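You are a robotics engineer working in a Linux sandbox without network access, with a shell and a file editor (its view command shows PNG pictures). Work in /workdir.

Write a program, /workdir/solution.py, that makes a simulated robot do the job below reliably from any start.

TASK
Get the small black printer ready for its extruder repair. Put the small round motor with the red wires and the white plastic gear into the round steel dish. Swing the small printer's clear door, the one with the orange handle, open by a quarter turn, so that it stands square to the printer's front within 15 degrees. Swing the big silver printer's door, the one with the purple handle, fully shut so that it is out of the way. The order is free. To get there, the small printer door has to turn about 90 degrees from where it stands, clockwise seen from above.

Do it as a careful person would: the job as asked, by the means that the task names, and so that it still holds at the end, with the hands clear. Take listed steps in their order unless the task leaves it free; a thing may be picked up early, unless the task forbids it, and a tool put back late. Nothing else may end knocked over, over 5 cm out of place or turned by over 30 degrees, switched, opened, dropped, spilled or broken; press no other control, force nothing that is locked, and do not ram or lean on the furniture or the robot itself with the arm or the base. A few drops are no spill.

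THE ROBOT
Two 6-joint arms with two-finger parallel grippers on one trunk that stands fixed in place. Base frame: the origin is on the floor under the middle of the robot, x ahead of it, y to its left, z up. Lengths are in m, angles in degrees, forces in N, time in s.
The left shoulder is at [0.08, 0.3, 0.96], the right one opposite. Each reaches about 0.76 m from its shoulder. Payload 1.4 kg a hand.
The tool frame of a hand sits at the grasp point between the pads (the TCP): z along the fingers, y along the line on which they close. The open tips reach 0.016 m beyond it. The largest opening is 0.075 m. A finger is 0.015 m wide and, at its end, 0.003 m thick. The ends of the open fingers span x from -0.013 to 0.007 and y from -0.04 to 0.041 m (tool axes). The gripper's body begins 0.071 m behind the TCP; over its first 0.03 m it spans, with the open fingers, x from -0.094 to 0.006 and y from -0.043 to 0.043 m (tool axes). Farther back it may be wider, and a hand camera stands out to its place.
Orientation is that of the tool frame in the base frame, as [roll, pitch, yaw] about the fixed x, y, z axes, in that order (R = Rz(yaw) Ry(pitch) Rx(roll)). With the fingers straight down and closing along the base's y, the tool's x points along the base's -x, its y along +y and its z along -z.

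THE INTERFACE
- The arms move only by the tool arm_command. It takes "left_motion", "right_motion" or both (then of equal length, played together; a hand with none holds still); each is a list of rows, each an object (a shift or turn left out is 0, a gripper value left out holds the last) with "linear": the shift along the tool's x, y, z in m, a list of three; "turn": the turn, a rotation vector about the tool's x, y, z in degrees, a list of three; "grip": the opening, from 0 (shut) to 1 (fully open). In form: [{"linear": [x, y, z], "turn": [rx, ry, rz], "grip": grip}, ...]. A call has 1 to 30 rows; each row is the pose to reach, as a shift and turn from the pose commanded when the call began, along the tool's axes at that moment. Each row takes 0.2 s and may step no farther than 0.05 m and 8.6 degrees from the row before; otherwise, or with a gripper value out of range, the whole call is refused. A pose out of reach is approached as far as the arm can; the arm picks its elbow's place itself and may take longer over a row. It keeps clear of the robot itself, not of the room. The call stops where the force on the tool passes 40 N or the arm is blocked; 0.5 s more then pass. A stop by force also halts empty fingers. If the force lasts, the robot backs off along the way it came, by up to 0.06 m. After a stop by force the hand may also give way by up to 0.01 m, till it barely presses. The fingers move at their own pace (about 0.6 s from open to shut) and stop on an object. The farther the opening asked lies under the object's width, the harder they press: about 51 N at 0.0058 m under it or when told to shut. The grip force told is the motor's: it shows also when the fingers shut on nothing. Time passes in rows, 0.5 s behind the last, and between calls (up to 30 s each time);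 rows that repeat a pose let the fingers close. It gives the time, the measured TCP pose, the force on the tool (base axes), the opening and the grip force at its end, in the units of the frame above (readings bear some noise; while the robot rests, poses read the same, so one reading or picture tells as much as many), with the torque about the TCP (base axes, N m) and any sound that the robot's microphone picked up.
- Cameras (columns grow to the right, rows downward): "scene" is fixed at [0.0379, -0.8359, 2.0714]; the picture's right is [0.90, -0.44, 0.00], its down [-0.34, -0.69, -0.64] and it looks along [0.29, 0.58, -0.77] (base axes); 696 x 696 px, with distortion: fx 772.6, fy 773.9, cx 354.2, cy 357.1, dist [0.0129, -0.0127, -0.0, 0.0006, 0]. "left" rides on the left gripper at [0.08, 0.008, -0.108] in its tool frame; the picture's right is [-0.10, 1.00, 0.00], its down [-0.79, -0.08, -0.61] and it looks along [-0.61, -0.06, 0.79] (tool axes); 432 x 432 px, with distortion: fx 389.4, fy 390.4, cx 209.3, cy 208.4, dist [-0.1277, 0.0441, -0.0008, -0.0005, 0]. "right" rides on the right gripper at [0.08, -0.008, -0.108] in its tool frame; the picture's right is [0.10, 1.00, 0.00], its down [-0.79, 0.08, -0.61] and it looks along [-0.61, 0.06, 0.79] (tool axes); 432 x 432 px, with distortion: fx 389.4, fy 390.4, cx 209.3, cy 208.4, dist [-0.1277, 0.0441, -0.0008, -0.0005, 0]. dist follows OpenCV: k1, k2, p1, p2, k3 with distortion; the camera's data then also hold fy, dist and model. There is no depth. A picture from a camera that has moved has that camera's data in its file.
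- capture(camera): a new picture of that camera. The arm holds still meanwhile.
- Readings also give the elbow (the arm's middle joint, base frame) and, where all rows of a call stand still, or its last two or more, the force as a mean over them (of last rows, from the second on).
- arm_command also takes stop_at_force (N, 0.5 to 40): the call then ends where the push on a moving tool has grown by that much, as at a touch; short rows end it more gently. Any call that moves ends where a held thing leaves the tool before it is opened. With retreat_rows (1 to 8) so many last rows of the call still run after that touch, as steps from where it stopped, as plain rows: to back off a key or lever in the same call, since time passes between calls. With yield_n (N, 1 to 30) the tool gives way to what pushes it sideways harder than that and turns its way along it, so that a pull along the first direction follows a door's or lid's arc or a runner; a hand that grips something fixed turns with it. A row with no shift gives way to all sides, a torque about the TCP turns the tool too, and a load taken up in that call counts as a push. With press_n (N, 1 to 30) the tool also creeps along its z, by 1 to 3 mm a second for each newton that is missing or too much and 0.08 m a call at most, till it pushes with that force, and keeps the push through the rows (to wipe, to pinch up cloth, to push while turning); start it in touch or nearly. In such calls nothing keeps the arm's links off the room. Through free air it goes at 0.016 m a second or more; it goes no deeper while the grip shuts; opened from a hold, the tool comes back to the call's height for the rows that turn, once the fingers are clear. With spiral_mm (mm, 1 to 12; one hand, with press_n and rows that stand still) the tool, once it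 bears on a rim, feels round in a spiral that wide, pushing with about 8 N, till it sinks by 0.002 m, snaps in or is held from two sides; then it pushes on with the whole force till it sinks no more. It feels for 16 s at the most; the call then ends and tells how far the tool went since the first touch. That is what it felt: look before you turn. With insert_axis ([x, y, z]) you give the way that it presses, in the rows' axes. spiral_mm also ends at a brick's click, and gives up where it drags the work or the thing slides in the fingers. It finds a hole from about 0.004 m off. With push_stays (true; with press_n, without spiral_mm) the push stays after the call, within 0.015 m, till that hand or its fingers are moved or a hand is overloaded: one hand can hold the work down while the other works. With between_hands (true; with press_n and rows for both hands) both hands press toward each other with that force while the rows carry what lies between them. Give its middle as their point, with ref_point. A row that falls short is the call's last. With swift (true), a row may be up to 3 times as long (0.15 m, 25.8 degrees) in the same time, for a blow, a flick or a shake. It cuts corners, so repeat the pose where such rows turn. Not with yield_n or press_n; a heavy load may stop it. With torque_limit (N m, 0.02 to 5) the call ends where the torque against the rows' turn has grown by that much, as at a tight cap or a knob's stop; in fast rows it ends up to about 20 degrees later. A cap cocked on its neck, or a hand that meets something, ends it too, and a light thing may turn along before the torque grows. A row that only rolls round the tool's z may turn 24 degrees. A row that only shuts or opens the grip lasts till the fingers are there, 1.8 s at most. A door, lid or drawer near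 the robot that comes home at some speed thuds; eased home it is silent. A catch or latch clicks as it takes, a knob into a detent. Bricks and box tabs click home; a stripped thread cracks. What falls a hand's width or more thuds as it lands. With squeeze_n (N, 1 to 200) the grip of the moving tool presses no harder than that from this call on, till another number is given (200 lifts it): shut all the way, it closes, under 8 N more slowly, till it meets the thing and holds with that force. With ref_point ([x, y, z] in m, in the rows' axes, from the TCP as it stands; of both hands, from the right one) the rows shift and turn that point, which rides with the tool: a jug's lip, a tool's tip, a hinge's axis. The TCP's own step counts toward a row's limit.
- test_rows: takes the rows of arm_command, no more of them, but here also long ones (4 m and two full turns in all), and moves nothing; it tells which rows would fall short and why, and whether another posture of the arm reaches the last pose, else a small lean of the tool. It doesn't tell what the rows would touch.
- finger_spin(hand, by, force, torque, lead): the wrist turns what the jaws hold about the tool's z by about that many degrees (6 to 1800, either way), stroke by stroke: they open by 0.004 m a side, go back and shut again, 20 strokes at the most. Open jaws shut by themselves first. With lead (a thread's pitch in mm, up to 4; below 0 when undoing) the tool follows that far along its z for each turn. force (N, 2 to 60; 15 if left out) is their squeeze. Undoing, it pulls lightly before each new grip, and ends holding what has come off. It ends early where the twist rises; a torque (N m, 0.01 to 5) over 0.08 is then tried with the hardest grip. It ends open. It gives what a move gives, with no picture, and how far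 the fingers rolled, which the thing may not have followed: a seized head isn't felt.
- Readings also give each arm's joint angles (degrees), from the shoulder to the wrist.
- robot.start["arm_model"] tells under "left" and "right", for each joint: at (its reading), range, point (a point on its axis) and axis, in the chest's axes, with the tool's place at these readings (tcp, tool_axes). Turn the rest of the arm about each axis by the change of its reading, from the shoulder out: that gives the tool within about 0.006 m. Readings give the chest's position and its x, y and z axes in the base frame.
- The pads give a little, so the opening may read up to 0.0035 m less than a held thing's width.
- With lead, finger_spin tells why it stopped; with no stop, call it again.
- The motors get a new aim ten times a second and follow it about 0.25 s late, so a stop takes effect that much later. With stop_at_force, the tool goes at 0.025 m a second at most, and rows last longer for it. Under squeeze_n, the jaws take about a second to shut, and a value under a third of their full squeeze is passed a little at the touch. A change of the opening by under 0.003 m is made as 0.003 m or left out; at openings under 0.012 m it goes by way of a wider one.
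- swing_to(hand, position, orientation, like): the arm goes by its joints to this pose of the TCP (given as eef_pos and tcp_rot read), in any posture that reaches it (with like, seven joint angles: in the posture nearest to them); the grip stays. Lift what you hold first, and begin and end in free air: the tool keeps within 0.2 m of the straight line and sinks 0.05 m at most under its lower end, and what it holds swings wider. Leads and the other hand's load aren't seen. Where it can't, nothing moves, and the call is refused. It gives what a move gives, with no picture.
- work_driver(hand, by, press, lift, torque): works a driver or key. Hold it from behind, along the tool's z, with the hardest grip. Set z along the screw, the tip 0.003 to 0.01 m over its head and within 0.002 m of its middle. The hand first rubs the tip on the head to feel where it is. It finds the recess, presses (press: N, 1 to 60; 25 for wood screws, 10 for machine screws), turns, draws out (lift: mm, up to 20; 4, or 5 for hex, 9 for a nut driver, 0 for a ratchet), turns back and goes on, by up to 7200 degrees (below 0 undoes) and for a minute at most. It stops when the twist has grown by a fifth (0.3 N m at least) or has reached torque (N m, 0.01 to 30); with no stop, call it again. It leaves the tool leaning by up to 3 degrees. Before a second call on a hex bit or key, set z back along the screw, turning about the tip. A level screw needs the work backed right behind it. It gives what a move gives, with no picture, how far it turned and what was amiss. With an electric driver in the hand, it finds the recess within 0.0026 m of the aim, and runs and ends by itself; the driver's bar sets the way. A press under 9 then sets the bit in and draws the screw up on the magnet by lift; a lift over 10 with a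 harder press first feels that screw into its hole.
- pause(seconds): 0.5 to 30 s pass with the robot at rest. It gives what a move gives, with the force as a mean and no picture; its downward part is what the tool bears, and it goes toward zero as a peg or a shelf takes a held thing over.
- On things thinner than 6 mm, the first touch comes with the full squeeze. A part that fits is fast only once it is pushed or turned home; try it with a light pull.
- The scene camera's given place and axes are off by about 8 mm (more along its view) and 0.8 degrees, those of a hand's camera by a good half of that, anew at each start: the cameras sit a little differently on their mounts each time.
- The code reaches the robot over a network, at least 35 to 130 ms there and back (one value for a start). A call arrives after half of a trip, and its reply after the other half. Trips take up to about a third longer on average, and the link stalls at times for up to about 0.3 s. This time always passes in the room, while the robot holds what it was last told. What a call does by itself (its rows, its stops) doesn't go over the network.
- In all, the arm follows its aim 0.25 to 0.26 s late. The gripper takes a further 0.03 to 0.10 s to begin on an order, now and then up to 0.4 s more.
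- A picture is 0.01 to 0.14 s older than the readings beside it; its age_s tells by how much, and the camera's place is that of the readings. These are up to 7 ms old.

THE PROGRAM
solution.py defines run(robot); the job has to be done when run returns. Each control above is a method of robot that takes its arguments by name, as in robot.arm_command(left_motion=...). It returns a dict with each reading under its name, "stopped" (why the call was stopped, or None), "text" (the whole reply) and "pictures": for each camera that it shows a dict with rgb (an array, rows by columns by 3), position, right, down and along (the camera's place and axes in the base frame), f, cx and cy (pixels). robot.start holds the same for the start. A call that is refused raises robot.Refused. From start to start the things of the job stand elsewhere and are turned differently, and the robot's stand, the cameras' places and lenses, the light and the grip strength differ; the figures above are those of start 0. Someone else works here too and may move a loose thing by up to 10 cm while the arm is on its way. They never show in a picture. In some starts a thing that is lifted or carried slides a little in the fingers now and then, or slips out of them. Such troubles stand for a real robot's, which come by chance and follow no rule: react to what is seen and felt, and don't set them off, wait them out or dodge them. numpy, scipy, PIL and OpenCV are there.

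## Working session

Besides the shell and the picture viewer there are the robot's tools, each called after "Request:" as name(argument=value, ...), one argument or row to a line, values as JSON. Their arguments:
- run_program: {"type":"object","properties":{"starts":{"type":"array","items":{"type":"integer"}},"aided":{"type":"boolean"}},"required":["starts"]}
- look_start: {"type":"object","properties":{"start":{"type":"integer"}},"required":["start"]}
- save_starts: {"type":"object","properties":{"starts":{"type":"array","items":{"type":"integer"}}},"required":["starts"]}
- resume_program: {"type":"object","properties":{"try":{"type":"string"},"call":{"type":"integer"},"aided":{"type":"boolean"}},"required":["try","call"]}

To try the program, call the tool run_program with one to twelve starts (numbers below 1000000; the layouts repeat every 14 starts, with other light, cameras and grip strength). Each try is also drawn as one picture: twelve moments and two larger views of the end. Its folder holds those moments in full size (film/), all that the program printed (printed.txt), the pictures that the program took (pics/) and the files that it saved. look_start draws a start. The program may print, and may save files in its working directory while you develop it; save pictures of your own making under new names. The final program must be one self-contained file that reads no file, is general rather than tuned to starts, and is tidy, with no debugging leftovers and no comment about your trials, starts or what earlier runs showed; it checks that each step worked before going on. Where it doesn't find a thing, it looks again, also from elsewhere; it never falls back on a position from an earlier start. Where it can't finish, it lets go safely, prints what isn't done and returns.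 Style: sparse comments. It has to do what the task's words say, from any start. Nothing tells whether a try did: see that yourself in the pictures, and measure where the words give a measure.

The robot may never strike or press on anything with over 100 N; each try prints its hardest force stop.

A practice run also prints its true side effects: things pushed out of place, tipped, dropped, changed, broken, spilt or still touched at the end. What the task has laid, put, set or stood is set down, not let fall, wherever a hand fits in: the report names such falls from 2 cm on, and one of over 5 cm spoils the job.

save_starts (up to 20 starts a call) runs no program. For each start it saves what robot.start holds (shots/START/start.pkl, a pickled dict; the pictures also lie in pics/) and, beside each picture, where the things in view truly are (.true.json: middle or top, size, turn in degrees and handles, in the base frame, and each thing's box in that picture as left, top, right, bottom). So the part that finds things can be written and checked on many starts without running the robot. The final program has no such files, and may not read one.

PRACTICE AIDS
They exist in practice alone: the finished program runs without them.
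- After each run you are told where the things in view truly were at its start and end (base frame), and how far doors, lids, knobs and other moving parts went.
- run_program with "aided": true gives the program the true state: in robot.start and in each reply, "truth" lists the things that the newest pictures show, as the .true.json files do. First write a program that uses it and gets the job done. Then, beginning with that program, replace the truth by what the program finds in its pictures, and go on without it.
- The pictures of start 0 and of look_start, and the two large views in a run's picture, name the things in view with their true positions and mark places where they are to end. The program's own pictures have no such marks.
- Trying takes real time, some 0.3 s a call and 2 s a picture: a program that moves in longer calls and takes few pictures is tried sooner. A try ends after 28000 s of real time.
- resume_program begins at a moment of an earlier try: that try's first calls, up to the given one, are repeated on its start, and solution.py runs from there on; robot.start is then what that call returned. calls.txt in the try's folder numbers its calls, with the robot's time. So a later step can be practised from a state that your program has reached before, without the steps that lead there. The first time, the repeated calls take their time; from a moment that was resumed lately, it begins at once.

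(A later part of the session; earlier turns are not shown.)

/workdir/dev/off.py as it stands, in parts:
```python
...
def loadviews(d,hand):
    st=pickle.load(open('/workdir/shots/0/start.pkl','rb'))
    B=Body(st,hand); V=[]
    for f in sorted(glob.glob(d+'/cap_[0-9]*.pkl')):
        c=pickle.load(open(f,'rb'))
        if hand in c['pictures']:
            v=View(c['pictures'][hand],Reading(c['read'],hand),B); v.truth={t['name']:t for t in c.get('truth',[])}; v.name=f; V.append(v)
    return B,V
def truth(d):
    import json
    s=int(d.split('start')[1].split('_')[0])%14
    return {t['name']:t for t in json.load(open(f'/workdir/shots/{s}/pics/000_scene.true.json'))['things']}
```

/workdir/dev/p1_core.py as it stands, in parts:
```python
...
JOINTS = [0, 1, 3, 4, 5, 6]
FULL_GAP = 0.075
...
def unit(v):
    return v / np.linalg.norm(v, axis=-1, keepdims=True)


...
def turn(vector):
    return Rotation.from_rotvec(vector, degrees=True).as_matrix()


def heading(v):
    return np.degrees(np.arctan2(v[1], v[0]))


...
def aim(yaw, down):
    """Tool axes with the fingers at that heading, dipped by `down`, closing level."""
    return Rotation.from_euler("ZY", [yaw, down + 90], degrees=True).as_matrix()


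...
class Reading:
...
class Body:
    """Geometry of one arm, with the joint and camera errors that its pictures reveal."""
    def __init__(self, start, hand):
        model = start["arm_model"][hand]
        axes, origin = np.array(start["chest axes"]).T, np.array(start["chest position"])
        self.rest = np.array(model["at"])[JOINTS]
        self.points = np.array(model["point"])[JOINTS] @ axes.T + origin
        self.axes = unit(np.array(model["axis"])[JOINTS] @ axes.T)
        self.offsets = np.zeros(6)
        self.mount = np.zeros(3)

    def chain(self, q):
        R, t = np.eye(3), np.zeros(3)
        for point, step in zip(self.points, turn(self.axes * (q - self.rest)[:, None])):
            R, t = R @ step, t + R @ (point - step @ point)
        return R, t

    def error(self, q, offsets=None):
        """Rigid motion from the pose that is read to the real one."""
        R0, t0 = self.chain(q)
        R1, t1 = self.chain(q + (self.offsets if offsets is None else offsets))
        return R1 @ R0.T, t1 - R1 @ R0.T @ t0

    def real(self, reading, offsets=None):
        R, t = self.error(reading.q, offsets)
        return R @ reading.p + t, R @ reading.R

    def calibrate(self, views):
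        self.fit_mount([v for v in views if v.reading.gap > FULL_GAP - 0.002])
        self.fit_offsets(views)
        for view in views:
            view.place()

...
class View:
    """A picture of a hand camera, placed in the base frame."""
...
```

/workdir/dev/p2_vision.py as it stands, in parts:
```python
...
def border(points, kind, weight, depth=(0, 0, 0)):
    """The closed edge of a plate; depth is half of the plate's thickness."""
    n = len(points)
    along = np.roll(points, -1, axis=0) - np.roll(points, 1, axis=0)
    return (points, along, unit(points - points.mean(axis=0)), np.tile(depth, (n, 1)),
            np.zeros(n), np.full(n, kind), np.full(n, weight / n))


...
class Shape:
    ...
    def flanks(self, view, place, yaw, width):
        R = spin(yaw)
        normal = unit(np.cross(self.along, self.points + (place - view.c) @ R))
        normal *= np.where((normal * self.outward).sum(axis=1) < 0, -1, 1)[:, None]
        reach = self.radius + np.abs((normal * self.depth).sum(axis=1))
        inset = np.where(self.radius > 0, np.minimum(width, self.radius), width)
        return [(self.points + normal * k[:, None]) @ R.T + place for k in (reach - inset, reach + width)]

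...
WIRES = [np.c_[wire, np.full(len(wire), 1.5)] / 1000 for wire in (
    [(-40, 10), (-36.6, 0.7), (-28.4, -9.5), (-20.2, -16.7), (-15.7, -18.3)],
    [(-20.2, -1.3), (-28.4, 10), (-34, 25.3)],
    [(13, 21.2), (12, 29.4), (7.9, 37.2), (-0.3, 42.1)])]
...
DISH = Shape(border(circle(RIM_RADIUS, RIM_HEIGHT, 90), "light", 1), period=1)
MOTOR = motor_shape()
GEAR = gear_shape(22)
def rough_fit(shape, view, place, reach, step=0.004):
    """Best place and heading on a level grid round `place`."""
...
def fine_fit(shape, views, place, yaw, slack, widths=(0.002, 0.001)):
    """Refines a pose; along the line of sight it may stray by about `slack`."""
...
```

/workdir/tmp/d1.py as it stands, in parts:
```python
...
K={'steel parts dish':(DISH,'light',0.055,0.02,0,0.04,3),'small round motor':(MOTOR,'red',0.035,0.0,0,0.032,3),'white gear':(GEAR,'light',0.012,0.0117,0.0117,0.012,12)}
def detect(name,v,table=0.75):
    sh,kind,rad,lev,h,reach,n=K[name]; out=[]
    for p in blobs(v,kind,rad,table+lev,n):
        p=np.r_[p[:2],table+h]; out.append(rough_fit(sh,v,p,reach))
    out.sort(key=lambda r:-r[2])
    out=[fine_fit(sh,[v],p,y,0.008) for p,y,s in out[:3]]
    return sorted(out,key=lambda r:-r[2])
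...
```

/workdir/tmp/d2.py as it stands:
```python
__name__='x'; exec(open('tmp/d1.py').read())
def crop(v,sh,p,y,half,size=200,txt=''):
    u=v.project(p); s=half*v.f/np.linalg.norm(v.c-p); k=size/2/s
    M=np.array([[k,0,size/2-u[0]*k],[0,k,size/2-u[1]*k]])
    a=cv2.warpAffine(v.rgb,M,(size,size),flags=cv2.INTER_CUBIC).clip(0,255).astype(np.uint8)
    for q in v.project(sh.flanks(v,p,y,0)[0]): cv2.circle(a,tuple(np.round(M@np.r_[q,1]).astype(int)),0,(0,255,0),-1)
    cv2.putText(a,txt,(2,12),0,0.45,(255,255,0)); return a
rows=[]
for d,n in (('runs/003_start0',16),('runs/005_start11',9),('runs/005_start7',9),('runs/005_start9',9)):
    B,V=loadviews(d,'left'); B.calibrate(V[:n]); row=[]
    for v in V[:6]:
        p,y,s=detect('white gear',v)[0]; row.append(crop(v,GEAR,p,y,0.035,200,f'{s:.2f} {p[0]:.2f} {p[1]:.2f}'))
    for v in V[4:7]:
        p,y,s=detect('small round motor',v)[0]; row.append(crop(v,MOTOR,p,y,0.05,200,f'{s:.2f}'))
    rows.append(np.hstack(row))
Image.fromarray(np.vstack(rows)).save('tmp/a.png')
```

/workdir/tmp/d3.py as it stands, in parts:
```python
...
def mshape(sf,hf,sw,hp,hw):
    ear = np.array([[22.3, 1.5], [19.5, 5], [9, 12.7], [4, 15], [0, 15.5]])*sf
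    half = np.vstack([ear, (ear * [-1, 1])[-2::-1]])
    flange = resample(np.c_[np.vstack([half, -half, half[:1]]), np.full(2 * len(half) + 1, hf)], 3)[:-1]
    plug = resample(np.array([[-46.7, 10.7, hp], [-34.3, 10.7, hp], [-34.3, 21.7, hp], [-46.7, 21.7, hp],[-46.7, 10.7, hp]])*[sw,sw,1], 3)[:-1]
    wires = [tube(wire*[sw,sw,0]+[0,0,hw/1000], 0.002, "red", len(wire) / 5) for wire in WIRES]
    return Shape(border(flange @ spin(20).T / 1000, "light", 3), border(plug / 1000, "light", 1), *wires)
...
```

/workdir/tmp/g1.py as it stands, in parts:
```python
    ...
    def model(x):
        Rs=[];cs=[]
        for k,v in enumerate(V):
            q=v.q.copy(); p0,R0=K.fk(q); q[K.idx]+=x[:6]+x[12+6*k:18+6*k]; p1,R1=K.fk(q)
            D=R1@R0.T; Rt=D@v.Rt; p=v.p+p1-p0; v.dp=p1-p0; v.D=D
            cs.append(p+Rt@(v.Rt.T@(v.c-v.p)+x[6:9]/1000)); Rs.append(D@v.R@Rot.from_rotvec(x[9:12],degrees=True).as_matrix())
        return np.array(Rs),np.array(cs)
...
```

```bash
cd /workdir && python3 - <<'E'
s=open('dev/p1_core.py').read()
s=s.replace("""        self.offsets = np.zeros(6)
        self.mount = np.zeros(3)
""","""        self.limits = np.array(model["range"], float)[JOINTS].T
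        self.tcp, self.tool = axes @ model["tcp"] + origin, axes @ np.array(model["tool_axes"]).T
        self.offsets = np.zeros(6)
        self.mount = np.zeros(3)
""")
s=s.replace("""    def calibrate(self, views):""","""    def bearing(self, p):
        return heading(p - self.points[0])

    def solve(self, p, R):
        \"\"\"Joint readings for a real pose, and by how much the arm falls short of it.\"\"\"
        def miss(q):
            A, t = self.chain(q + self.offsets)
            return np.r_[A @ self.tcp + t - p, 0.2 * Rotation.from_matrix(A @ self.tool @ R.T).as_rotvec()]

        guess = np.r_[self.bearing(p), 30, 90, 30, 90, 0]
        fit = least_squares(miss, guess, bounds=self.limits + [[2], [-2]], x_scale=50, gtol=1e-9, max_nfev=30)
        return fit.x, np.linalg.norm(fit.fun)

    def as_read(self, p, R):
        A, t = self.error(self.solve(p, R)[0])
        return A.T @ (p - t), A.T @ R

    def calibrate(self, views):""")
open('dev/p1_core.py','w').write(s)
E
cat > dev/p3_arm.py <<'E'


class Setback(Exception):
    """A step did not go as planned."""


class Arm:
    """Moves one hand between real poses, given as a place, a heading and a dip."""

    def __init__(self, robot, hand):
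        self.robot, self.hand, self.body = robot, hand, Body(robot.start, hand)
        self.now = Reading(robot.start, hand)
        self.sent = self.now.p, self.now.R
        self.yaw, self.down = heading(-self.now.R[:, 0]), 90
        self.trim, self.text = np.zeros(3), ""

    @property
    def place(self):
        return self.body.real(self.now)[0]

    def rows(self, poses):
        p0, R0 = self.sent
        return [{"linear": (R0.T @ (p - p0)).tolist(),
                 "turn": Rotation.from_matrix(R0.T @ R).as_rotvec(degrees=True).tolist()} for p, R in poses]

    def play(self, poses, grip=None, **options):
        """Returns whether all rows were played."""
        for first in range(0, len(poses), 30):
            part = poses[first:first + 30]
            rows = [row if grip is None else dict(row, grip=grip) for row in self.rows(part)]
            reply = self.robot.arm_command(**{self.hand + "_motion": rows}, **options)
            self.now, self.text, self.sent = Reading(reply, self.hand), reply["text"], part[-1]
            if reply["stopped"]:
                self.sent, self.trim = (self.now.p, self.now.R), np.zeros(3)
                return False
        return True

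    def move(self, place, yaw=None, down=None, gap=None, step=0.04, **options):
        yaw, down = self.yaw if yaw is None else yaw, self.down if down is None else down
        place = np.array(place, float)
        if abs(yaw - self.yaw) > 120 and not self.move((self.place + place) / 2, (self.yaw + yaw) / 2,
                                                       (self.down + down) / 2, gap, step, **options):
            return False
        (p0, R0), (p1, R1) = self.sent, self.body.as_read(place, aim(yaw, down))
        if np.linalg.norm(place - self.place) > 0.03:
            self.trim = np.zeros(3)
        shift, twist = p1 + self.trim - p0, Rotation.from_matrix(R0.T @ R1).as_rotvec(degrees=True)
        count = int(max(np.linalg.norm(shift) / step, np.linalg.norm(twist) / 7)) + 1
        poses = [(p0 + shift * k, R0 @ turn(twist * k)) for k in np.arange(1, count + 1) / count]
        self.yaw, self.down = yaw, down
        return self.play(poses, None if gap is None else min(1.0, gap / FULL_GAP), **options)

    def settle(self, place, tolerance=0.0015, tries=3, **options):
        """Adds to the command what friction and sag take from it."""
        for _ in range(tries):
            miss = place - self.place
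            if np.linalg.norm(miss) < tolerance:
                break
            self.trim = np.clip(self.trim + 0.8 * miss, -0.015, 0.015)
            if not self.move(place, **options):
                break

    def grip(self, gap, **options):
        self.play([self.sent] * 2, min(1.0, gap / FULL_GAP), **options)
        return self.now.gap

    def look(self):
        return View(self.robot.capture(camera=self.hand)["pictures"][self.hand], self.now, self.body)
E
cat > dev/debug.py <<'E'


import pickle as _pk, time as _time
np.set_printoptions(precision=1, suppress=True, linewidth=200)
def log(*a):
    with open('log.txt', 'a') as f: print(*a, file=f)
class Spy:
    def __init__(s, robot):
        s.r = robot; s.start = robot.start; s.Refused = robot.Refused; s.n = 0; s.last = robot.start; s.calls = 0; s.truth = {t['name']: t for t in robot.start.get('truth', [])}
    def __getattr__(s, k):
        s.calls += 1
        return getattr(s.r, k)
    def capture(s, camera):
        s.calls += 1
        c = s.r.capture(camera=camera); c['read'] = s.last
        s.truth.update({t['name']: t for t in c.get('truth', [])})
        _pk.dump(c, open(f'cap_{s.n:03d}.pkl', 'wb')); log(f'   [{s.calls}] cap {s.n} {camera}'); s.n += 1
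        return c
    def arm_command(s, **k):
        s.calls += 1
        s.last = s.r.arm_command(**k); return s.last
_play = Arm.play
def _logged(self, poses, grip=None, **o):
    ok = _play(self, poses, grip, **o); r = self.robot.last
    extra = [l for l in r['text'].split('\n') if l and not l.startswith(('left', 'right', 'chest', 't:'))]
    log(f"   [{self.robot.calls}] {self.hand[0]} t{r['t']:.1f} n{len(poses)} at", self.place * 1000, 'lag', (self.now.p - poses[-1][0]) * 1000, Rotation.from_matrix(self.now.R @ poses[-1][1].T).as_rotvec(degrees=True), f'yaw {self.yaw:.0f} dn {self.down:.0f} F', self.now.force, f'gap {self.now.gap*1000:.1f}', r['stopped'] or '', *extra)
    return ok
Arm.play = _logged
_run = run
def run(robot):
    t0 = _time.time()
    _run(Spy(robot)); log('real time', round(_time.time() - t0))
E
cat > dev/t5.py <<'E'

SURVEY=[((0.26,0.42,0.98),30,100),((0.26,0.38,0.98),-20,100),((0.26,0.30,0.98),40,100),((0.30,0.22,0.94),-40,90),((0.38,0.14,0.98),-5,90),((0.38,0.18,0.94),-60,90)]
def run(robot):
    L=Arm(robot,'left'); V=[]
    for p,y,d in SURVEY:
        L.move(p,y,d); V.append(L.look())
    L.body.calibrate(V); log('offsets',L.body.offsets,L.body.mount*1000)
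    T={t['name']:t for t in robot.start['truth']}
    for p,y,d in (((0.223,0.344,0.77),15,90),((0.20,0.344,0.77),15,90),((0.18,0.344,0.77),15,90),((0.2,0.344,0.77),90,90),((0.2,0.344,0.77),15,110),((0.8,0.344,0.77),15,90)):
        r=robot.test_rows(left_motion=L.rows([L.body.as_read(np.array(p)+[0,0,0.15],aim(y,d)),L.body.as_read(np.array(p),aim(y,d))])); log(p,y,d,{k:v for k,v in r.items() if k!='pictures'})
    for name,sh,h,dy in (('steel parts dish',DISH,0,0),('small round motor',MOTOR,0,20),('white gear',GEAR,0.0117,0)):
        c=np.array(T[name]['centre']); c[2]=0.75+h
        az=L.body.bearing(c); yaw=az+((T[name]['yaw']+dy-az+90)%180-90)
        if sh is GEAR: yaw=az+np.clip(yaw-az,-90,90)
        L.move([*L.place[:2],0.9]); L.move([*c[:2],0.9],yaw,90); L.move([*c[:2],0.84]); v=L.look()
        p,y,s=rough_fit(sh,v,c,0.036); p,y,s=fine_fit(sh,[v],p,y,0.03); log(name,p*1000,y,s)
        if sh is DISH: 
            t=p+[0,0,0.017]; gap=0.03
        elif sh is MOTOR: t=p+[0,0,0.017]; gap=0.056
        else: t=p+[0,0,0.017-h]; gap=0.045
        L.move(t+[0,0,0.03],gap=gap); L.settle(t+[0,0,0.03]); v=L.look()
        p2,y,s=fine_fit(sh,[v],p,y,0.03); log(name,p2*1000,y,s); log('expected touch at',t[2]*1000)
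        for dz in (12,8,5,2,-1,-4,-7,-10):
            L.move(t+[0,0,dz/1000],step=0.012)
        L.look()
        L.move(t+[0,0,0.07],gap=0.075)
E
cat > dev/mk.sh <<'E'
#!/bin/sh
# mk.sh final | mk.sh debug | mk.sh <test file>
cd /workdir
case $1 in
final) cat dev/p[0-9]_*.py | grep -v '^ *log(' > solution.py;;
debug) cat dev/p[0-9]_*.py dev/debug.py > solution.py;;
*) cat dev/p[0-9]_*.py $1 dev/debug.py > solution.py;;
esac
python3 -m py_compile solution.py
E
chmod +x dev/mk.sh; dev/mk.sh dev/t5.py
```

```text
(no output)
```

Request:
run_program(
  starts=[4,10],
  aided=true,
)

```text
start 4: the program ran to its end; ended at 56 s after 70 calls; force stops 0; side effects: none; picture: runs/006_start4/film.png
truly, at the start (base frame, m): small round motor middle [0.442, 0.106, 0.76], turned 3.0 degrees; steel parts dish middle [0.354, 0.197, 0.766], turned -51.0 degrees; white gear middle [0.232, 0.322, 0.757], turned -158.0 degrees; small printer door middle [0.762, 0.281, 1.002], turned to 0.0 degrees (shut 0.0, open 115.0); big printer door middle [0.682, -0.415, 1.038], turned to 70.0 degrees (shut 0.0, open 160.0); glue stick middle [0.414, 0.428, 0.798], turned -45.0 degrees; label maker power button middle [0.569, 0.354, 0.79], slid to -0.0 (shut 0.0, open 0.002); label maker middle [0.582, 0.322, 0.775], turned -31.0 degrees; printed block middle [0.417, 0.502, 0.76], turned -45.0 degrees; label maker print button middle [0.617, 0.325, 0.79], slid to -0.0 (shut 0.0, open 0.002); steel drive gear middle [0.586, 0.171, 0.754], turned -15.0 degrees; printer print button middle [0.64, -0.223, 0.796], slid to -0.0 (shut 0.0, open 0.002); printer heat button middle [0.654, -0.237, 0.796], slid to -0.0 (shut 0.0, open 0.002); purple spacer middle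 [0.62, 0.17, 0.753], turned -3.0 degrees; printed block middle [0.361, 0.559, 0.76], turned -45.0 degrees; printer home button middle [0.669, -0.251, 0.796], slid to -0.0 (shut 0.0, open 0.002)
truly, at the end (base frame, m): small round motor middle [0.442, 0.106, 0.76], turned 3.0 degrees; steel parts dish middle [0.353, 0.197, 0.766], turned -51.0 degrees; white gear middle [0.232, 0.322, 0.757], turned -158.0 degrees; small printer door middle [0.762, 0.281, 1.002], turned to 0.0 degrees (shut 0.0, open 115.0); big printer door middle [0.682, -0.415, 1.038], turned to 70.0 degrees (shut 0.0, open 160.0); glue stick middle [0.414, 0.428, 0.798], turned -45.0 degrees; printed block middle [0.417, 0.502, 0.76], turned -45.0 degrees; printer print button middle [0.64, -0.223, 0.796], slid to -0.0 (shut 0.0, open 0.002); printer heat button middle [0.654, -0.237, 0.796], slid to -0.0 (shut 0.0, open 0.002); printed block middle [0.361, 0.559, 0.76], turned -45.0 degrees; printer home button middle [0.669, -0.251, 0.796], slid to -0.0 (shut 0.0, open 0.002); printer bed button middle [0.683, -0.264, 0.796], slid to -0.0 (shut 0.0, open 0.002); pliers middle [0.218, 0.612, 0.758], turned -41.0 degrees; printer light button middle [0.698, -0.278, 0.796], slid to -0.0 (shut 0.0, open 0.002); threaded rod middle [0.643, -0.102, 0.95], turned to -0.0 degrees (shut 0.0, open 360.0); label maker power button middle [0.569, 0.354, 0.79], slid to -0.0 (shut 0.0, open 0.002)
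truly, parts that move: small printer door turns from 0 (shut) to 115 (open) degrees: 0 at the start, 0 to 0 on the way, 0 at the end; big printer door turns from 0 (shut) to 160 (open) degrees: 70 at the start, 70 to 70 on the way, 70 at the end; label maker power button slides from 0 (shut) to 2 (open) mm: -0 at the start, -0 to -0 on the way, -0 at the end; label maker print button slides from 0 (shut) to 2 (open) mm: -0 at the start, -0 to -0 on the way, -0 at the end; printer print button slides from 0 (shut) to 2 (open) mm: -0 at the start, -0 to -0 on the way, -0 at the end; printer heat button slides from 0 (shut) to 2 (open) mm: -0 at the start, -0 to -0 on the way, -0 at the end; printer home button slides from 0 (shut) to 2 (open) mm: -0 at the start, -0 to -0 on the way, -0 at the end; press handle slides from 0 (shut) to 58 (open) mm: -0 at the start, -0 to -0 on the way, -0 at the end

start 10: the program ran to its end; ended at 59 s after 70 calls; force stops 0; side effects: none; picture: runs/006_start10/film.png
truly, at the start (base frame, m): small round motor middle [0.467, 0.16, 0.76], turned 145.0 degrees; steel parts dish middle [0.346, 0.214, 0.766], turned -139.0 degrees; white gear middle [0.362, 0.364, 0.757], turned 127.0 degrees; small printer door middle [0.762, 0.281, 1.002], turned to 0.0 degrees (shut 0.0, open 115.0); big printer door middle [0.682, -0.415, 1.038], turned to 70.0 degrees (shut 0.0, open 160.0); glue stick middle [0.414, 0.428, 0.798], turned -45.0 degrees; label maker power button middle [0.569, 0.354, 0.79], slid to -0.0 (shut 0.0, open 0.002); label maker middle [0.582, 0.322, 0.775], turned -31.0 degrees; printed block middle [0.417, 0.502, 0.76], turned -45.0 degrees; label maker print button middle [0.617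, 0.325, 0.79], slid to -0.0 (shut 0.0, open 0.002); filament end middle [0.349, 0.498, 0.752], turned -37.0 degrees; steel drive gear middle [0.586, 0.171, 0.754], turned -15.0 degrees; printer print button middle [0.64, -0.223, 0.796], slid to -0.0 (shut 0.0, open 0.002); printer heat button middle [0.654, -0.237, 0.796], slid to -0.0 (shut 0.0, open 0.002); printer home button middle [0.669, -0.251, 0.796], slid to -0.0 (shut 0.0, open 0.002); purple spacer middle [0.62, 0.17, 0.753], turned -3.0 degrees
truly, at the end (base frame, m): small round motor middle [0.481, 0.074, 0.76], turned 156.0 degrees; steel parts dish middle [0.347, 0.214, 0.766], turned -140.0 degrees; white gear middle [0.362, 0.364, 0.757], turned 127.0 degrees; small printer door middle [0.762, 0.281, 1.002], turned to 0.0 degrees (shut 0.0, open 115.0); big printer door middle [0.682, -0.415, 1.038], turned to 70.0 degrees (shut 0.0, open 160.0); glue stick middle [0.414, 0.428, 0.798], turned -45.0 degrees; printed block middle [0.417, 0.502, 0.76], turned -45.0 degrees; printed block middle [0.361, 0.559, 0.76], turned -45.0 degrees; label maker power button middle [0.569, 0.354, 0.79], slid to -0.0 (shut 0.0, open 0.002); label maker middle [0.582, 0.322, 0.775], turned -31.0 degrees; printer print button middle [0.64, -0.223, 0.796], slid to -0.0 (shut 0.0, open 0.002); label maker print button middle [0.617, 0.325, 0.79], slid to -0.0 (shut 0.0, open 0.002); printer heat button middle [0.654, -0.237, 0.796], slid to -0.0 (shut 0.0, open 0.002); failed print middle [0.426, 0.621, 0.756], turned -70.0 degrees; printer home button middle [0.669, -0.251, 0.796], slid to -0.0 (shut 0.0, open 0.002); printer bed button middle [0.683, -0.264, 0.796], slid to -0.0 (shut 0.0, open 0.002)
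truly, parts that move: small printer door turns from 0 (shut) to 115 (open) degrees: 0 at the start, 0 to 0 on the way, 0 at the end; big printer door turns from 0 (shut) to 160 (open) degrees: 70 at the start, 70 to 70 on the way, 70 at the end; label maker power button slides from 0 (shut) to 2 (open) mm: -0 at the start, -0 to -0 on the way, -0 at the end; label maker print button slides from 0 (shut) to 2 (open) mm: -0 at the start, -0 to -0 on the way, -0 at the end; printer print button slides from 0 (shut) to 2 (open) mm: -0 at the start, -0 to -0 on the way, -0 at the end; printer heat button slides from 0 (shut) to 2 (open) mm: -0 at the start, -0 to -0 on the way, -0 at the end; printer home button slides from 0 (shut) to 2 (open) mm: -0 at the start, -0 to -0 on the way, -0 at the end; press handle slides from 0 (shut) to 58 (open) mm: -0 at the start, -0 to -0 on the way, -0 at the end
```

```bash
cd /workdir && cut -c1-520 runs/006_start4/log.txt | grep -v ' cap '; grep -v ' cap ' runs/006_start10/log.txt | tail -n +14 | cut -c1-125
```

```text
   [1] l t1.8 n6 at [258.4 419.5 975.3] lag [-1.6 -0.5 -4.7] [-0.4  0.6  0.3] yaw 30 dn 100 F [-1.9 -0.6 -2.8] gap 75.1 
   [3] l t4.0 n8 at [260.8 379.1 978.9] lag [ 0.8 -0.9 -1.1] [-0.3  0.4  0.4] yaw -20 dn 100 F [4.1 1.4 1. ] gap 75.1 
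   [5] l t6.4 n9 at [260.1 301.1 981.1] lag [0.1 1.1 1.1] [ 0.2  0.3 -0.3] yaw 40 dn 100 F [3.9 2.4 2.2] gap 75.1 
   [7] l t9.4 n12 at [300.7 220.3 941.3] lag [0.7 0.3 1.3] [-0.3 -0.3  0.5] yaw -40 dn 90 F [0.3 0.5 1.1] gap 75.1 
   [9] l t11.2 n6 at [379.2 142.  981.4] lag [-0.8  2.   1.4] [-0.2 -0.2 -0.2] yaw -5 dn 90 F [-8.7  4.5 -3.9] gap 75.1 
   [11] l t13.4 n8 at [379.7 179.3 937.3] lag [-0.3 -0.7 -2.7] [0.4 0.8 0.7] yaw -60 dn 90 F [1.2 0.2 0.5] gap 75.1 
offsets [-0.   0.1  0.2  1.9 -0.5  1.2] [-10.6  -0.6   5. ]
(0.223, 0.344, 0.77) 15 90 {'stopped': None, 'text': 'every row is in reach', 'every row is in reach': '', 'truth': [{'name': 'small round motor', 'centre': [0.442, 0.106, 0.76], 'size': [0.072, 0.071, 0.022], 'yaw': 3.0, 'tilt': 0, 'foot_top_z': [0.749, 0.771]}, {'name': 'steel parts dish', 'centre': [0.354, 0.197, 0.766], 'size': [0.112, 0.11, 0.032], 'yaw': -51.0, 'tilt': 0, 'foot_top_z': [0.75, 0.781]}, {'name': 'white gear', 'centre': [0.232, 0.322, 0.757], 'size': [0.027, 0.024, 0.024], 'yaw': -158.0, 'tilt':
(0.2, 0.344, 0.77) 15 90 {'stopped': None, 'text': "left hand would fall short: row 2 (row 2: the arm would meet the robot's body; short by 0.135 m and 0.0 degrees; another posture of the arm reaches the last pose)", 'left hand would fall short': "row 2 (row 2: the arm would meet the robot's body; short by 0.135 m and 0.0 degrees; another posture of the arm reaches the last pose)", 'truth': [{'name': 'small round motor', 'centre': [0.442, 0.106, 0.76], 'size': [0.072, 0.071, 0.022], 'yaw': 3.0, 'tilt': 0, 'foot_top
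(0.18, 0.344, 0.77) 15 90 {'stopped': None, 'text': "left hand would fall short: row 1, 2 (row 1: the arm would meet the robot's body; short by 0.006 m and 2.0 degrees; no clear posture reaches the last pose from here; it does with the tool turned by [-13.0, 8.0, 0.0] degrees about the base axes)", 'left hand would fall short': "row 1, 2 (row 1: the arm would meet the robot's body; short by 0.006 m and 2.0 degrees; no clear posture reaches the last pose from here; it does with the tool turned by [-13.0, 8.0, 0.0] d
(0.2, 0.344, 0.77) 90 90 {'stopped': None, 'text': "left hand would fall short: row 2 (row 2: the arm would meet the robot's body; short by 0.094 m and 0.0 degrees; no clear posture reaches the last pose from here; it does with the tool turned by [1.0, 30.0, 1.0] degrees about the base axes)", 'left hand would fall short': "row 2 (row 2: the arm would meet the robot's body; short by 0.094 m and 0.0 degrees; no clear posture reaches the last pose from here; it does with the tool turned by [1.0, 30.0, 1.0] degrees ab
(0.2, 0.344, 0.77) 15 110 {'stopped': None, 'text': 'every row is in reach', 'every row is in reach': '', 'truth': [{'name': 'small round motor', 'centre': [0.442, 0.106, 0.76], 'size': [0.072, 0.071, 0.022], 'yaw': 3.0, 'tilt': 0, 'foot_top_z': [0.749, 0.771]}, {'name': 'steel parts dish', 'centre': [0.354, 0.197, 0.766], 'size': [0.112, 0.11, 0.032], 'yaw': -51.0, 'tilt': 0, 'foot_top_z': [0.75, 0.781]}, {'name': 'white gear', 'centre': [0.232, 0.322, 0.757], 'size': [0.027, 0.024, 0.024], 'yaw': -158.0, 'tilt': 
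(0.8, 0.344, 0.77) 15 90 {'stopped': None, 'text': 'left hand would fall short: row 1, 2 (row 1: joint 4 at its end (1 is at the shoulder); short by 0.338 m and 55.0 degrees; no clear posture reaches the last pose from here)', 'left hand would fall short': 'row 1, 2 (row 1: joint 4 at its end (1 is at the shoulder); short by 0.338 m and 55.0 degrees; no clear posture reaches the last pose from here)', 'truth': [{'name': 'small round motor', 'centre': [0.442, 0.106, 0.76], 'size': [0.072, 0.071, 0.022], 'yaw': 3.0, 
   [19] l t16.0 n1 at [370.1 180.4 897.6] lag [ 0.1 -0.8 -2.6] [-0.   0.6  0.6] yaw -60 dn 90 F [ 6.3 -3.7  0.4] gap 75.1 
   [20] l t17.0 n2 at [354.5 195.9 897.6] lag [ 0.5 -1.2 -2.6] [ 0.2  0.9 -0.7] yaw -51 dn 90 F [ 4.2 -2.  -0.4] gap 75.1 
   [21] l t17.9 n2 at [356.5 194.3 843.3] lag [ 2.5 -2.7  3.4] [-0.4 -0.6 -0.5] yaw -51 dn 90 F [ 1.1 -0.2  0.9] gap 75.1 
steel parts dish [344.8 194.1 752. ] 7.100964337417764 0.5679827229508096
   [23] l t19.0 n2 at [348.6 192.3 802.8] lag [ 3.8 -1.8  3.9] [-0.3 -0.3  0. ] yaw -51 dn 90 F [-1.1  1.   2.2] gap 30.2 
   [24] l t19.8 n1 at [345.1 194.  799.3] lag [ 3.4 -1.5  3.3] [-0.2 -0.1  0. ] yaw -51 dn 90 F [0.5 0.9 1.9] gap 30.2 
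steel parts dish [343.1 192.7 751.3] 6.6704541053151445 0.4598903741638656
expected touch at 769.0446420848389
   [26] l t20.8 n2 at [345.8 193.6 782.2] lag [ 4.1 -1.9  4.3] [-0.3 -0.3  0. ] yaw -51 dn 90 F [-0.4  0.2  1.8] gap 30.2 
   [27] l t21.6 n1 at [344.5 194.5 776.7] lag [ 2.8 -0.9  2.7] [-0.2 -0.1  0. ] yaw -51 dn 90 F [-1.3  1.5  1.1] gap 30.2 
   [28] l t22.4 n1 at [344.6 194.2 776.1] lag [ 2.9 -1.3  5.2] [-0.2 -0.1  0. ] yaw -51 dn 90 F [-0.8  0.9  2.7] gap 30.1 
   [29] l t23.1 n1 at [344.8 194.2 775.8] lag [ 3.1 -1.2  7.9] [-0.3 -0.2  0. ] yaw -51 dn 90 F [ 0.9 -0.1  5.9] gap 30.1 
   [30] l t23.9 n1 at [344.9 194.4 775.5] lag [ 3.2 -1.  10.6] [-0.2 -0.1  0. ] yaw -51 dn 90 F [-0.8  0.9  7.9] gap 30.1 
   [31] l t24.6 n1 at [344.8 194.3 775.3] lag [ 3.1 -1.2 13.4] [-0.2 -0.1  0. ] yaw -51 dn 90 F [-0.5  0.3  9.1] gap 30.1 
   [32] l t25.4 n1 at [344.7 194.2 775.2] lag [ 2.9 -1.3 16.3] [-0.2 -0.2  0. ] yaw -51 dn 90 F [-0.9  0.7 11.6] gap 30.2 
   [33] l t26.1 n1 at [344.7 194.3 774.9] lag [ 2.9 -1.2 19. ] [-0.2 -0.2  0. ] yaw -51 dn 90 F [-1.1  1.1 13.2] gap 30.2 
   [35] l t27.3 n3 at [343.9 196.3 835.1] lag [-0.9  2.3 -4. ] [0.5 0.3 0. ] yaw -51 dn 90 F [ 1.2  0.1 -2.2] gap 74.9 
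   [36] l t28.3 n2 at [343.  197.9 894.8] lag [-0.9  1.5 -5.3] [0.6 0.5 0.1] yaw -51 dn 90 F [-2.3  1.6 -2.2] gap 74.9 
   [37] l t31.1 n11 at [440.9 105.9 903.1] lag [-1.  -0.1  3.2] [-0.  -0.5 -0.3] yaw 23 dn 90 F [-9.2  4.2 -1.5] gap 74.9 
   [38] l t32.0 n2 at [444.  104.4 846.4] lag [ 2.  -1.6  6.5] [-0.1 -0.8 -0.3] yaw 23 dn 90 F [ 2.8 -1.6  2.7] gap 74.9 
small round motor [445.6  92.2 757.1] 4.03612319951074 0.6760946518861947
   [40] l t33.1 n1 at [445.5  94.8 807.3] lag [-0.1  2.6  3.2] [-0.  -0.1  0.1] yaw 23 dn 90 F [-10.    5.5   0.5] gap 56.0 
   [41] l t34.0 n1 at [447.5  92.6 804.6] lag [1.7 2.5 3.2] [-0.  -0.4 -0. ] yaw 23 dn 90 F [ 2.3 -0.1 -0.1] gap 56.0 
   [42] l t34.7 n1 at [445.9  91.3 803.6] lag [1.6 1.6 2.6] [-0.1 -0.3 -0. ] yaw 23 dn 90 F [ 2.6 -0.2  1. ] gap 56.0 
small round motor [444.8  90.7 754.4] 3.716697470096733 0.6362187714602017
expected touch at 774.0631120519896
   [44] l t35.8 n2 at [448.3  90.4 790.8] lag [4.  0.6 7.9] [-0.3 -0.9 -0. ] yaw 23 dn 90 F [-0.3  0.9  2. ] gap 56.0 
   [45] l t36.6 n1 at [448.   90.5 785.5] lag [3.7 0.7 6.6] [-0.2 -0.7 -0. ] yaw 23 dn 90 F [1.  0.  1.5] gap 56.0 
   [46] l t37.3 n1 at [448.1  90.1 783.1] lag [3.8 0.3 7.2] [-0.3 -0.8 -0. ] yaw 23 dn 90 F [-0.1  0.4  2.3] gap 56.0 
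   [47] l t38.1 n1 at [448.3  90.  779.4] lag [4.  0.2 6.5] [-0.3 -0.8 -0. ] yaw 23 dn 90 F [0.4 0.  0.9] gap 56.0 
   [48] l t38.8 n1 at [448.5  90.3 776.8] lag [4.2 0.5 6.9] [-0.3 -0.8 -0. ] yaw 23 dn 90 F [ 0.1 -0.2  1.3] gap 56.0 
   [49] l t39.6 n1 at [447.7  90.  773.9] lag [3.4 0.2 7. ] [-0.3 -0.8 -0. ] yaw 23 dn 90 F [-1.7  1.4  2.1] gap 56.0 
   [50] l t40.4 n1 at [447.5  89.8 770.9] lag [3.3 0.  7. ] [-0.3 -0.8 -0. ] yaw 23 dn 90 F [-0.2  0.   3. ] gap 56.0 
   [51] l t41.2 n1 at [447.3  90.1 767.7] lag [3.1 0.3 6.8] [-0.3 -0.8 -0. ] yaw 23 dn 90 F [-0.1  0.   0.9] gap 56.0 
   [53] l t42.4 n3 at [443.   93.7 836.2] lag [-2.6  1.6 -8. ] [0.4 0.9 0.1] yaw 23 dn 90 F [-6.1  3.1 -2.5] gap 74.9 
   [54] l t43.3 n2 at [440.3  94.  892.1] lag [-2.7  0.3 -8. ] [ 0.6  1.  -0.1] yaw 23 dn 90 F [-5.6  2.6 -2.3] gap 74.9 
   [55] l t45.5 n8 at [231.4 322.7 898.5] lag [-0.6  0.7 -1.5] [0.2 0.3 0. ] yaw 22 dn 90 F [5.  0.8 0.6] gap 74.9 
   [56] l t46.4 n2 at [232.1 323.7 841.6] lag [0.1 1.7 1.7] [ 0.4 -0.8  0.1] yaw 22 dn 90 F [ 0.2 -1.   2.2] gap 74.9 
white gear [224.6 316.1 764.8] 67.13579541384428 0.482073787553131
   [58] l t47.6 n2 at [226.2 318.2 801.4] lag [1.7 2.1 1.4] [ 0.4 -0.6  0. ] yaw 22 dn 90 F [0.2 2.1 2.3] gap 44.8 
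   [59] l t48.3 n1 at [224.4 316.2 800.4] lag [1.2 1.7 1.3] [ 0.4 -0.4  0. ] yaw 22 dn 90 F [-0.4  1.6  1.5] gap 44.8 
white gear [222.6 314.6 765. ] 64.42826132040722 0.41282101994027454
expected touch at 770.1332418083097
   [61] l t49.4 n2 at [225.  315.7 782.4] lag [1.8 1.1 1.4] [ 0.3 -0.5  0. ] yaw 22 dn 90 F [-0.2  1.1  3.3] gap 44.8 
   [62] l t50.1 n1 at [225.4 315.7 779.1] lag [2.2 1.1 2.1] [ 0.3 -0.4  0. ] yaw 22 dn 90 F [-0.3  1.8  2.3] gap 44.8 
   [63] l t50.9 n1 at [225.  315.4 776.3] lag [1.8 0.8 2.2] [ 0.3 -0.4  0. ] yaw 22 dn 90 F [-1.3  0.9  2.6] gap 44.8 
   [64] l t51.6 n1 at [224.9 315.4 772.7] lag [1.7 0.8 1.7] [ 0.3 -0.4  0. ] yaw 22 dn 90 F [-0.8  1.6  2.2] gap 44.8 
   [65] l t52.4 n1 at [225.5 315.7 770.2] lag [2.3 1.1 2.2] [ 0.4 -0.3  0. ] yaw 22 dn 90 F [0.4 0.3 1.3] gap 44.8 
   [66] l t53.2 n1 at [224.4 315.8 767.4] lag [1.2 1.2 2.4] [ 0.4 -0.3  0.1] yaw 22 dn 90 F [-2.5  0.   2. ] gap 44.8 
   [67] l t53.9 n1 at [224.6 315.8 766.4] lag [1.4 1.2 4.4] [ 0.4 -0.3  0.1] yaw 22 dn 90 F [-0.2  0.4  7. ] gap 44.8 
   [68] l t54.7 n1 at [224.6 315.7 766.2] lag [1.4 1.2 7.2] [ 0.4 -0.3  0.1] yaw 22 dn 90 F [-2.8  0.8 10.3] gap 44.8 
   [70] l t55.9 n3 at [221.6 317.  839. ] lag [-3.   0.9 -1.2] [0.3 0.7 0.1] yaw 22 dn 90 F [ 1.1 -0.4 -3.3] gap 74.9 
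real time 44
   [19] l t16.7 n1 at [384.2 176.5 904.2] lag [1.8 0.  4.1] [-0.7 -0.5  0.5] yaw -60 dn 90 F [1.6 0.6 2.1] gap 75.0 
   [20] l t20.2 n15 at [345.7 214.1 898.4] lag [-0.3  0.1 -1.6] [-0.   0.4 -0.4] yaw 41 dn 90 F [ 6.5 -1.4  0.8] gap 75.0 
   [21] l t21.2 n2 at [350.1 214.2 844.6] lag [4.  0.3 4.6] [-0.1 -0.6 -0.3] yaw 41 dn 90 F [-2.6 -0.5  1.7] gap 75.0 
steel parts dish [344.7 214.8 744. ] 2.467106072863004 0.8367208931152511
   [23] l t22.3 n2 at [346.6 214.7 795.6] lag [ 1.9 -0.1  4.6] [-0.2 -0.7 -0. ] yaw 41 dn 90 F [-1.  -0.3  2.3] gap 30.4 
   [24] l t23.1 n1 at [344.4 215.  791.6] lag [1.2 0.1 4.3] [-0.1 -0.5 -0. ] yaw 41 dn 90 F [ 0.  -0.5  1.1] gap 30.4 
steel parts dish [345.8 214.3 743.1] 3.9100339906077295 0.7309325157060474
expected touch at 761.0213092939075
   [26] l t24.2 n2 at [345.2 214.7 773.3] lag [ 2.  -0.2  3.9] [-0.2 -0.5 -0. ] yaw 41 dn 90 F [ 0.  -0.2  2.1] gap 30.4 
   [27] l t25.0 n1 at [345.6 214.9 771.2] lag [2.5 0.  5.8] [-0.1 -0.5 -0. ] yaw 41 dn 90 F [-0.9  0.   3.8] gap 30.4 
   [28] l t25.7 n1 at [345.6 215.  771.1] lag [2.4 0.1 8.7] [-0.1 -0.5 -0. ] yaw 41 dn 90 F [-1.6 -0.4  5.5] gap 30.4 
   [29] l t26.5 n1 at [345.5 214.5 771. ] lag [ 2.3 -0.4 11.6] [-0.1 -0.5 -0.1] yaw 41 dn 90 F [-2.5  1.   8.8] gap 30.6 
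   [30] l t27.3 n1 at [345.5 214.8 770.9] lag [ 2.2 -0.1 14.5] [-0.1 -0.5 -0. ] yaw 41 dn 90 F [-2.2  0.5 11.2] gap 30.6 
   [31] l t28.1 n1 at [345.6 214.6 770.7] lag [ 2.3 -0.3 17.4] [-0.1 -0.3 -0.1] yaw 41 dn 90 F [-3.9  0.7 14.3] gap 30.6 
   [32] l t28.8 n1 at [345.4 214.  770.5] lag [ 2.  -0.8 20.1] [-0.1 -0.2 -0.1] yaw 41 dn 90 F [-3.5  2.7 15.3] gap 30.6 
   [33] l t29.6 n1 at [345.4 214.1 770.5] lag [ 2.  -0.7 23.1] [-0.3 -0.2 -0.1] yaw 41 dn 90 F [-4.2  0.9 17.9] gap 30.6 
   [35] l t30.8 n3 at [341.7 213.1 827.3] lag [-3.  -1.7 -3.8] [-0.5  0.5 -0. ] yaw 41 dn 90 F [-1.8 -1.6 -3.1] gap 75.0 
   [36] l t31.8 n2 at [339.9 213.5 895.4] lag [-1.7  0.4 -4.6] [-0.5  0.6 -0. ] yaw 41 dn 90 F [-4.2  0.2 -1.4] gap 75.0 
   [37] l t34.0 n8 at [465.3 160.8 905.1] lag [-1.8  0.8  5. ] [-0.2 -0.2  0.5] yaw -15 dn 90 F [-9.6  3.4 -2.7] gap 75.0 
   [38] l t35.0 n2 at [469.1 158.9 845.6] lag [ 2.  -1.1  5.6] [-0.5 -0.7  0.4] yaw -15 dn 90 F [ 1.6 -0.5  1.9] gap 75.0 
small round motor [457.9 175.1 749.1] 147.24846002252184 0.6203010739043474
   [40] l t36.3 n2 at [461.1 172.7 802.3] lag [ 3.1 -2.4  6.2] [-0.4 -0.8  0.2] yaw -15 dn 90 F [ 1.4 -0.8  2.2] gap 56.0 
   [41] l t37.1 n1 at [455.2 175.2 794.2] lag [-0.2 -1.9  3. ] [-0.1 -0.2  0.2] yaw -15 dn 90 F [-3.   0.9  0.5] gap 56.0 
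   [42] l t37.8 n1 at [456.8 175.  796.1] lag [-0.8 -2.1  3.3] [-0.1 -0.3  0.2] yaw -15 dn 90 F [-5.5  1.5  1.5] gap 56.0 
small round motor [463.7 177.  757.7] 161.8918372374991 0.10449185390996425
expected touch at 766.1149569085197
   [44] l t38.9 n2 at [460.4 174.1 781.1] lag [ 2.7 -3.   6.4] [-0.3 -0.8  0.2] yaw -15 dn 90 F [-0.5 -0.4  2.1] gap 56.0 
   [45] l t39.7 n1 at [459.6 174.  777. ] lag [ 2.  -3.1  6.2] [-0.2 -0.7  0.2] yaw -15 dn 90 F [ 0.  -0.7  1.6] gap 56.0 
   [46] l t40.5 n1 at [459.7 174.7 773.9] lag [ 2.  -2.3  6.1] [-0.2 -0.7  0.2] yaw -15 dn 90 F [0.2 0.7 1.6] gap 56.0 
   [47] l t41.2 n1 at [459.4 174.8 770.8] lag [ 1.8 -2.2  6. ] [-0.2 -0.7  0.2] yaw -15 dn 90 F [-1.2 -0.2  1.6] gap 56.0 
   [48] l t42.0 n1 at [459.3 174.4 767.2] lag [ 1.6 -2.6  5.4] [-0.2 -0.7  0.2] yaw -15 dn 90 F [-0.5  0.   2.1] gap 56.0 
   [49] l t42.8 n1 at [459.3 174.8 764.9] lag [ 1.7 -2.2  6.1] [-0.3 -0.8  0.2] yaw -15 dn 90 F [ 0.4 -0.3  2.3] gap 56.0 
   [50] l t43.6 n1 at [458.6 174.6 761.1] lag [ 0.9 -2.5  5.3] [-0.2 -0.5  0.2] yaw -15 dn 90 F [-1.1  0.6  1.4] gap 56.0 
   [51] l t44.3 n1 at [458.6 175.1 759.5] lag [ 1.  -2.   6.8] [-0.2 -0.4  0.2] yaw -15 dn 90 F [-2.1  0.5  2.8] gap 56.0 
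   [53] l t45.6 n3 at [455.1 173.9 830.4] lag [-2.8 -1.2 -5.7] [-0.2  0.8  0.2] yaw -15 dn 90 F [-0.7 -0.3 -1.5] gap 75.0 
   [54] l t46.5 n2 at [453.1 173.6 892.8] lag [-1.9 -0.4 -7.2] [-0.2  1.1  0.1] yaw -15 dn 90 F [-2.4  1.5 -1.5] gap 75.0 
   [55] l t48.3 n6 at [362.  361.9 897.3] lag [ 0.  -2.1 -2.7] [-0.   0.6  0.2] yaw -53 dn 90 F [ 5.9 -0.2  0.9] gap 75.0 
   [56] l t49.3 n2 at [364.5 363.5 844.1] lag [ 2.4 -0.5  4.1] [ 0.2 -0.5  0.1] yaw -53 dn 90 F [-1.3  0.2  2.4] gap 75.0 
white gear [355.3 361.8 762.5] -8.621340677002792 0.4246638832930527
   [58] l t50.5 n2 at [358.5 361.9 801.4] lag [3.2 0.1 3.6] [ 0.1 -0.3 -0. ] yaw -53 dn 90 F [0.8 0.5 1.6] gap 45.0 
   [59] l t51.3 n1 at [355.8 362.1 798.4] lag [3.1 0.5 3.4] [ 0.1 -0.3  0.1] yaw -53 dn 90 F [ 0.3 -0.1  1.2] gap 45.0 
white gear [360.4 351.4 744.6] -14.599357058511345 0.39327506385943983
expected touch at 767.8218595085184
   [61] l t52.4 n2 at [355.4 361.8 780.4] lag [2.7 0.1 3.4] [ 0.1 -0.3  0.1] yaw -53 dn 90 F [ 1.8 -0.6  2.1] gap 45.0 
   [62] l t53.1 n1 at [355.4 362.2 776.2] lag [2.7 0.5 3.2] [ 0.1 -0.3  0.1] yaw -53 dn 90 F [ 0.7 -0.5  1.2] gap 45.0 
   [63] l t53.9 n1 at [354.9 361.6 772.8] lag [ 2.1 -0.1  2.8] [ 0.1 -0.3 -0. ] yaw -53 dn 90 F [-0.2  0.4  0.5] gap 45.0 
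   [64] l t54.7 n1 at [354.6 361.6 770.5] lag [ 1.9 -0.1  3.5] [ 0.1 -0.2 -0. ] yaw -53 dn 90 F [-0.4  0.5  1.3] gap 45.0 
   [65] l t55.5 n1 at [355.2 361.9 767.1] lag [2.4 0.2 3.1] [ 0.1 -0.3  0.1] yaw -53 dn 90 F [-0.5  0.7  2.6] gap 45.0 
   [66] l t56.2 n1 at [355.3 362.1 764.6] lag [2.6 0.4 3.6] [ 0.1 -0.3  0.1] yaw -53 dn 90 F [-0.3 -0.6  1.6] gap 45.0 
   [67] l t57.0 n1 at [355.3 362.1 761.4] lag [2.5 0.4 3.4] [ 0.1 -0.3  0.1] yaw -53 dn 90 F [0.5 0.2 2.4] gap 45.0 
   [68] l t57.8 n1 at [355.5 361.6 761.1] lag [ 2.7 -0.1  6.1] [ 0.1 -0.3 -0. ] yaw -53 dn 90 F [ 0.9 -0.5  3.9] gap 45.0 
   [70] l t59.0 n3 at [350.8 360.8 833.7] lag [-4.5 -1.  -4.2] [-0.   0.6 -0.1] yaw -53 dn 90 F [ 0.8  0.9 -1.6] gap 75.0 
real time 46
```

```bash
cd /workdir && python3 - <<'E'
s=open('dev/p2_vision.py').read()
s=s.replace("return (points, along, unit(points - points.mean(axis=0)), np.tile","return (points, along, points - points.mean(axis=0), np.tile")
s=s.replace("""        normal *= np.where((normal * self.outward).sum(axis=1) < 0, -1, 1)[:, None]
        reach = self.radius + np.abs((normal * self.depth).sum(axis=1))
        inset = np.where(self.radius > 0, np.minimum(width, self.radius), width)
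""","""        out = (normal * self.outward).sum(axis=1)
        normal[out < 0] *= -1
        reach = self.radius + np.abs((normal * self.depth).sum(axis=1))
        inset = np.minimum(width, reach + np.abs(out))
""")
open('dev/p2_vision.py','w').write(s)
E
cat > tmp/d4.py <<'E'
__name__='x'; exec(open('tmp/d2.py').read().split('rows=[]')[0]); exec(open('tmp/d3.py').read().split('S=[]')[0].split('\n',1)[1])
rows=[]
for d in ('runs/006_start4','runs/006_start10'):
    B,V=loadviews(d,'left'); B.calibrate(V[:6]); row=[]
    for k,name in ((6,'steel parts dish'),(7,'steel parts dish'),(8,'steel parts dish'),(9,'small round motor'),(10,'small round motor'),(11,'small round motor'),(12,'white gear'),(13,'white gear'),(14,'white gear')):
        v=V[k]; sh=K[name][0]; c=np.r_[v.truth.get(name,truth(d)[name])['centre'][:2],0.75+K[name][4]]
        p,y,s=rough_fit(sh,v,c,0.036); p,y,s=fine_fit(sh,[v],p,y,0.03); print(name,p*1000,round(y),round(s,2))
        row.append(crop(v,sh,p,y,{DISH:.09,MOTOR:.05,GEAR:.03}[sh],200,f'{s:.2f}'))
    rows.append(np.hstack(row))
Image.fromarray(np.vstack(rows)).save('tmp/a.png')
S=[]
for d,n,ks in (('runs/003_start0',16,(8,11,13,14)),('runs/005_start11',9,(6,7,8)),('runs/005_start7',9,(6,7,8)),('runs/006_start4',6,(9,10,11))):
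    B,V=loadviews(d,'left'); B.calibrate(V[:n])
    for k in ks: S.append((V[k],*detect('small round motor',V[k])[0][:2]))
for sf,hf,hp in ((1.025,16,5),(1.025,18,5),(1.025,14,5),(1.045,16,5),(1.005,16,5),(1.025,16,3),(1.025,16,7),(1.005,18,5),(1.045,14,5)):
    sh=mshape(sf,hf,1.025,hp,1.5); WIRES0=WIRES
    R=[fine_fit(sh,[v],p,y,0.03) for v,p,y in S]; print(sf,hf,hp,round(np.mean([r[2] for r in R]),3),np.mean([r[0][2] for r in R])*1000)
E
sed -i 's/tube(wire\*\[sw,sw,0\]/tube(wire*[sw\/1.025,sw\/1.025,0]/' tmp/d3.py; python3 tmp/d4.py
```

```text
steel parts dish [358.1 196.6 747.5] -2 0.4
steel parts dish [356.1 194.9 749.3] -1 0.26
steel parts dish [356.3 202.  753.8] 1 0.21
small round motor [446.3  87.1 763.7] 1 0.63
small round motor [445.6  85.6 757.9] 3 0.57
small round motor [444.7  85.7 756.5] 3 0.6
white gear [234.6 326.3 765.7] -160 0.88
white gear [233.5 323.8 765.2] -161 0.76
white gear [229.7 323.7 767.3] -160 0.78
steel parts dish [343.8 216.  753.9] 5 0.83
steel parts dish [345.6 214.7 753.1] 2 0.72
steel parts dish [354.1 211.1 742.9] 0 0.36
small round motor [456.1 177.1 761.7] 146 0.61
small round motor [470.3  89.6 750.2] 155 0.51
small round motor [462.8  75.8 743.9] -56 0.14
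white gear [369.  347.1 742.5] 128 0.9
white gear [366.4 351.4 760.1] 123 0.72
white gear [368.7 346.5 757. ] 126 0.66
1.025 16 5 0.639 748.2808189499834
1.025 18 5 0.619 748.8774464472377
1.025 14 5 0.652 749.6039947532383
1.045 16 5 0.644 748.2831657035755
1.005 16 5 0.633 751.2212619104542
1.025 16 3 0.644 748.1568307883198
1.025 16 7 0.626 748.0928456965541
1.005 18 5 0.601 749.7859160443687
1.045 14 5 0.662 748.9534511927034
```

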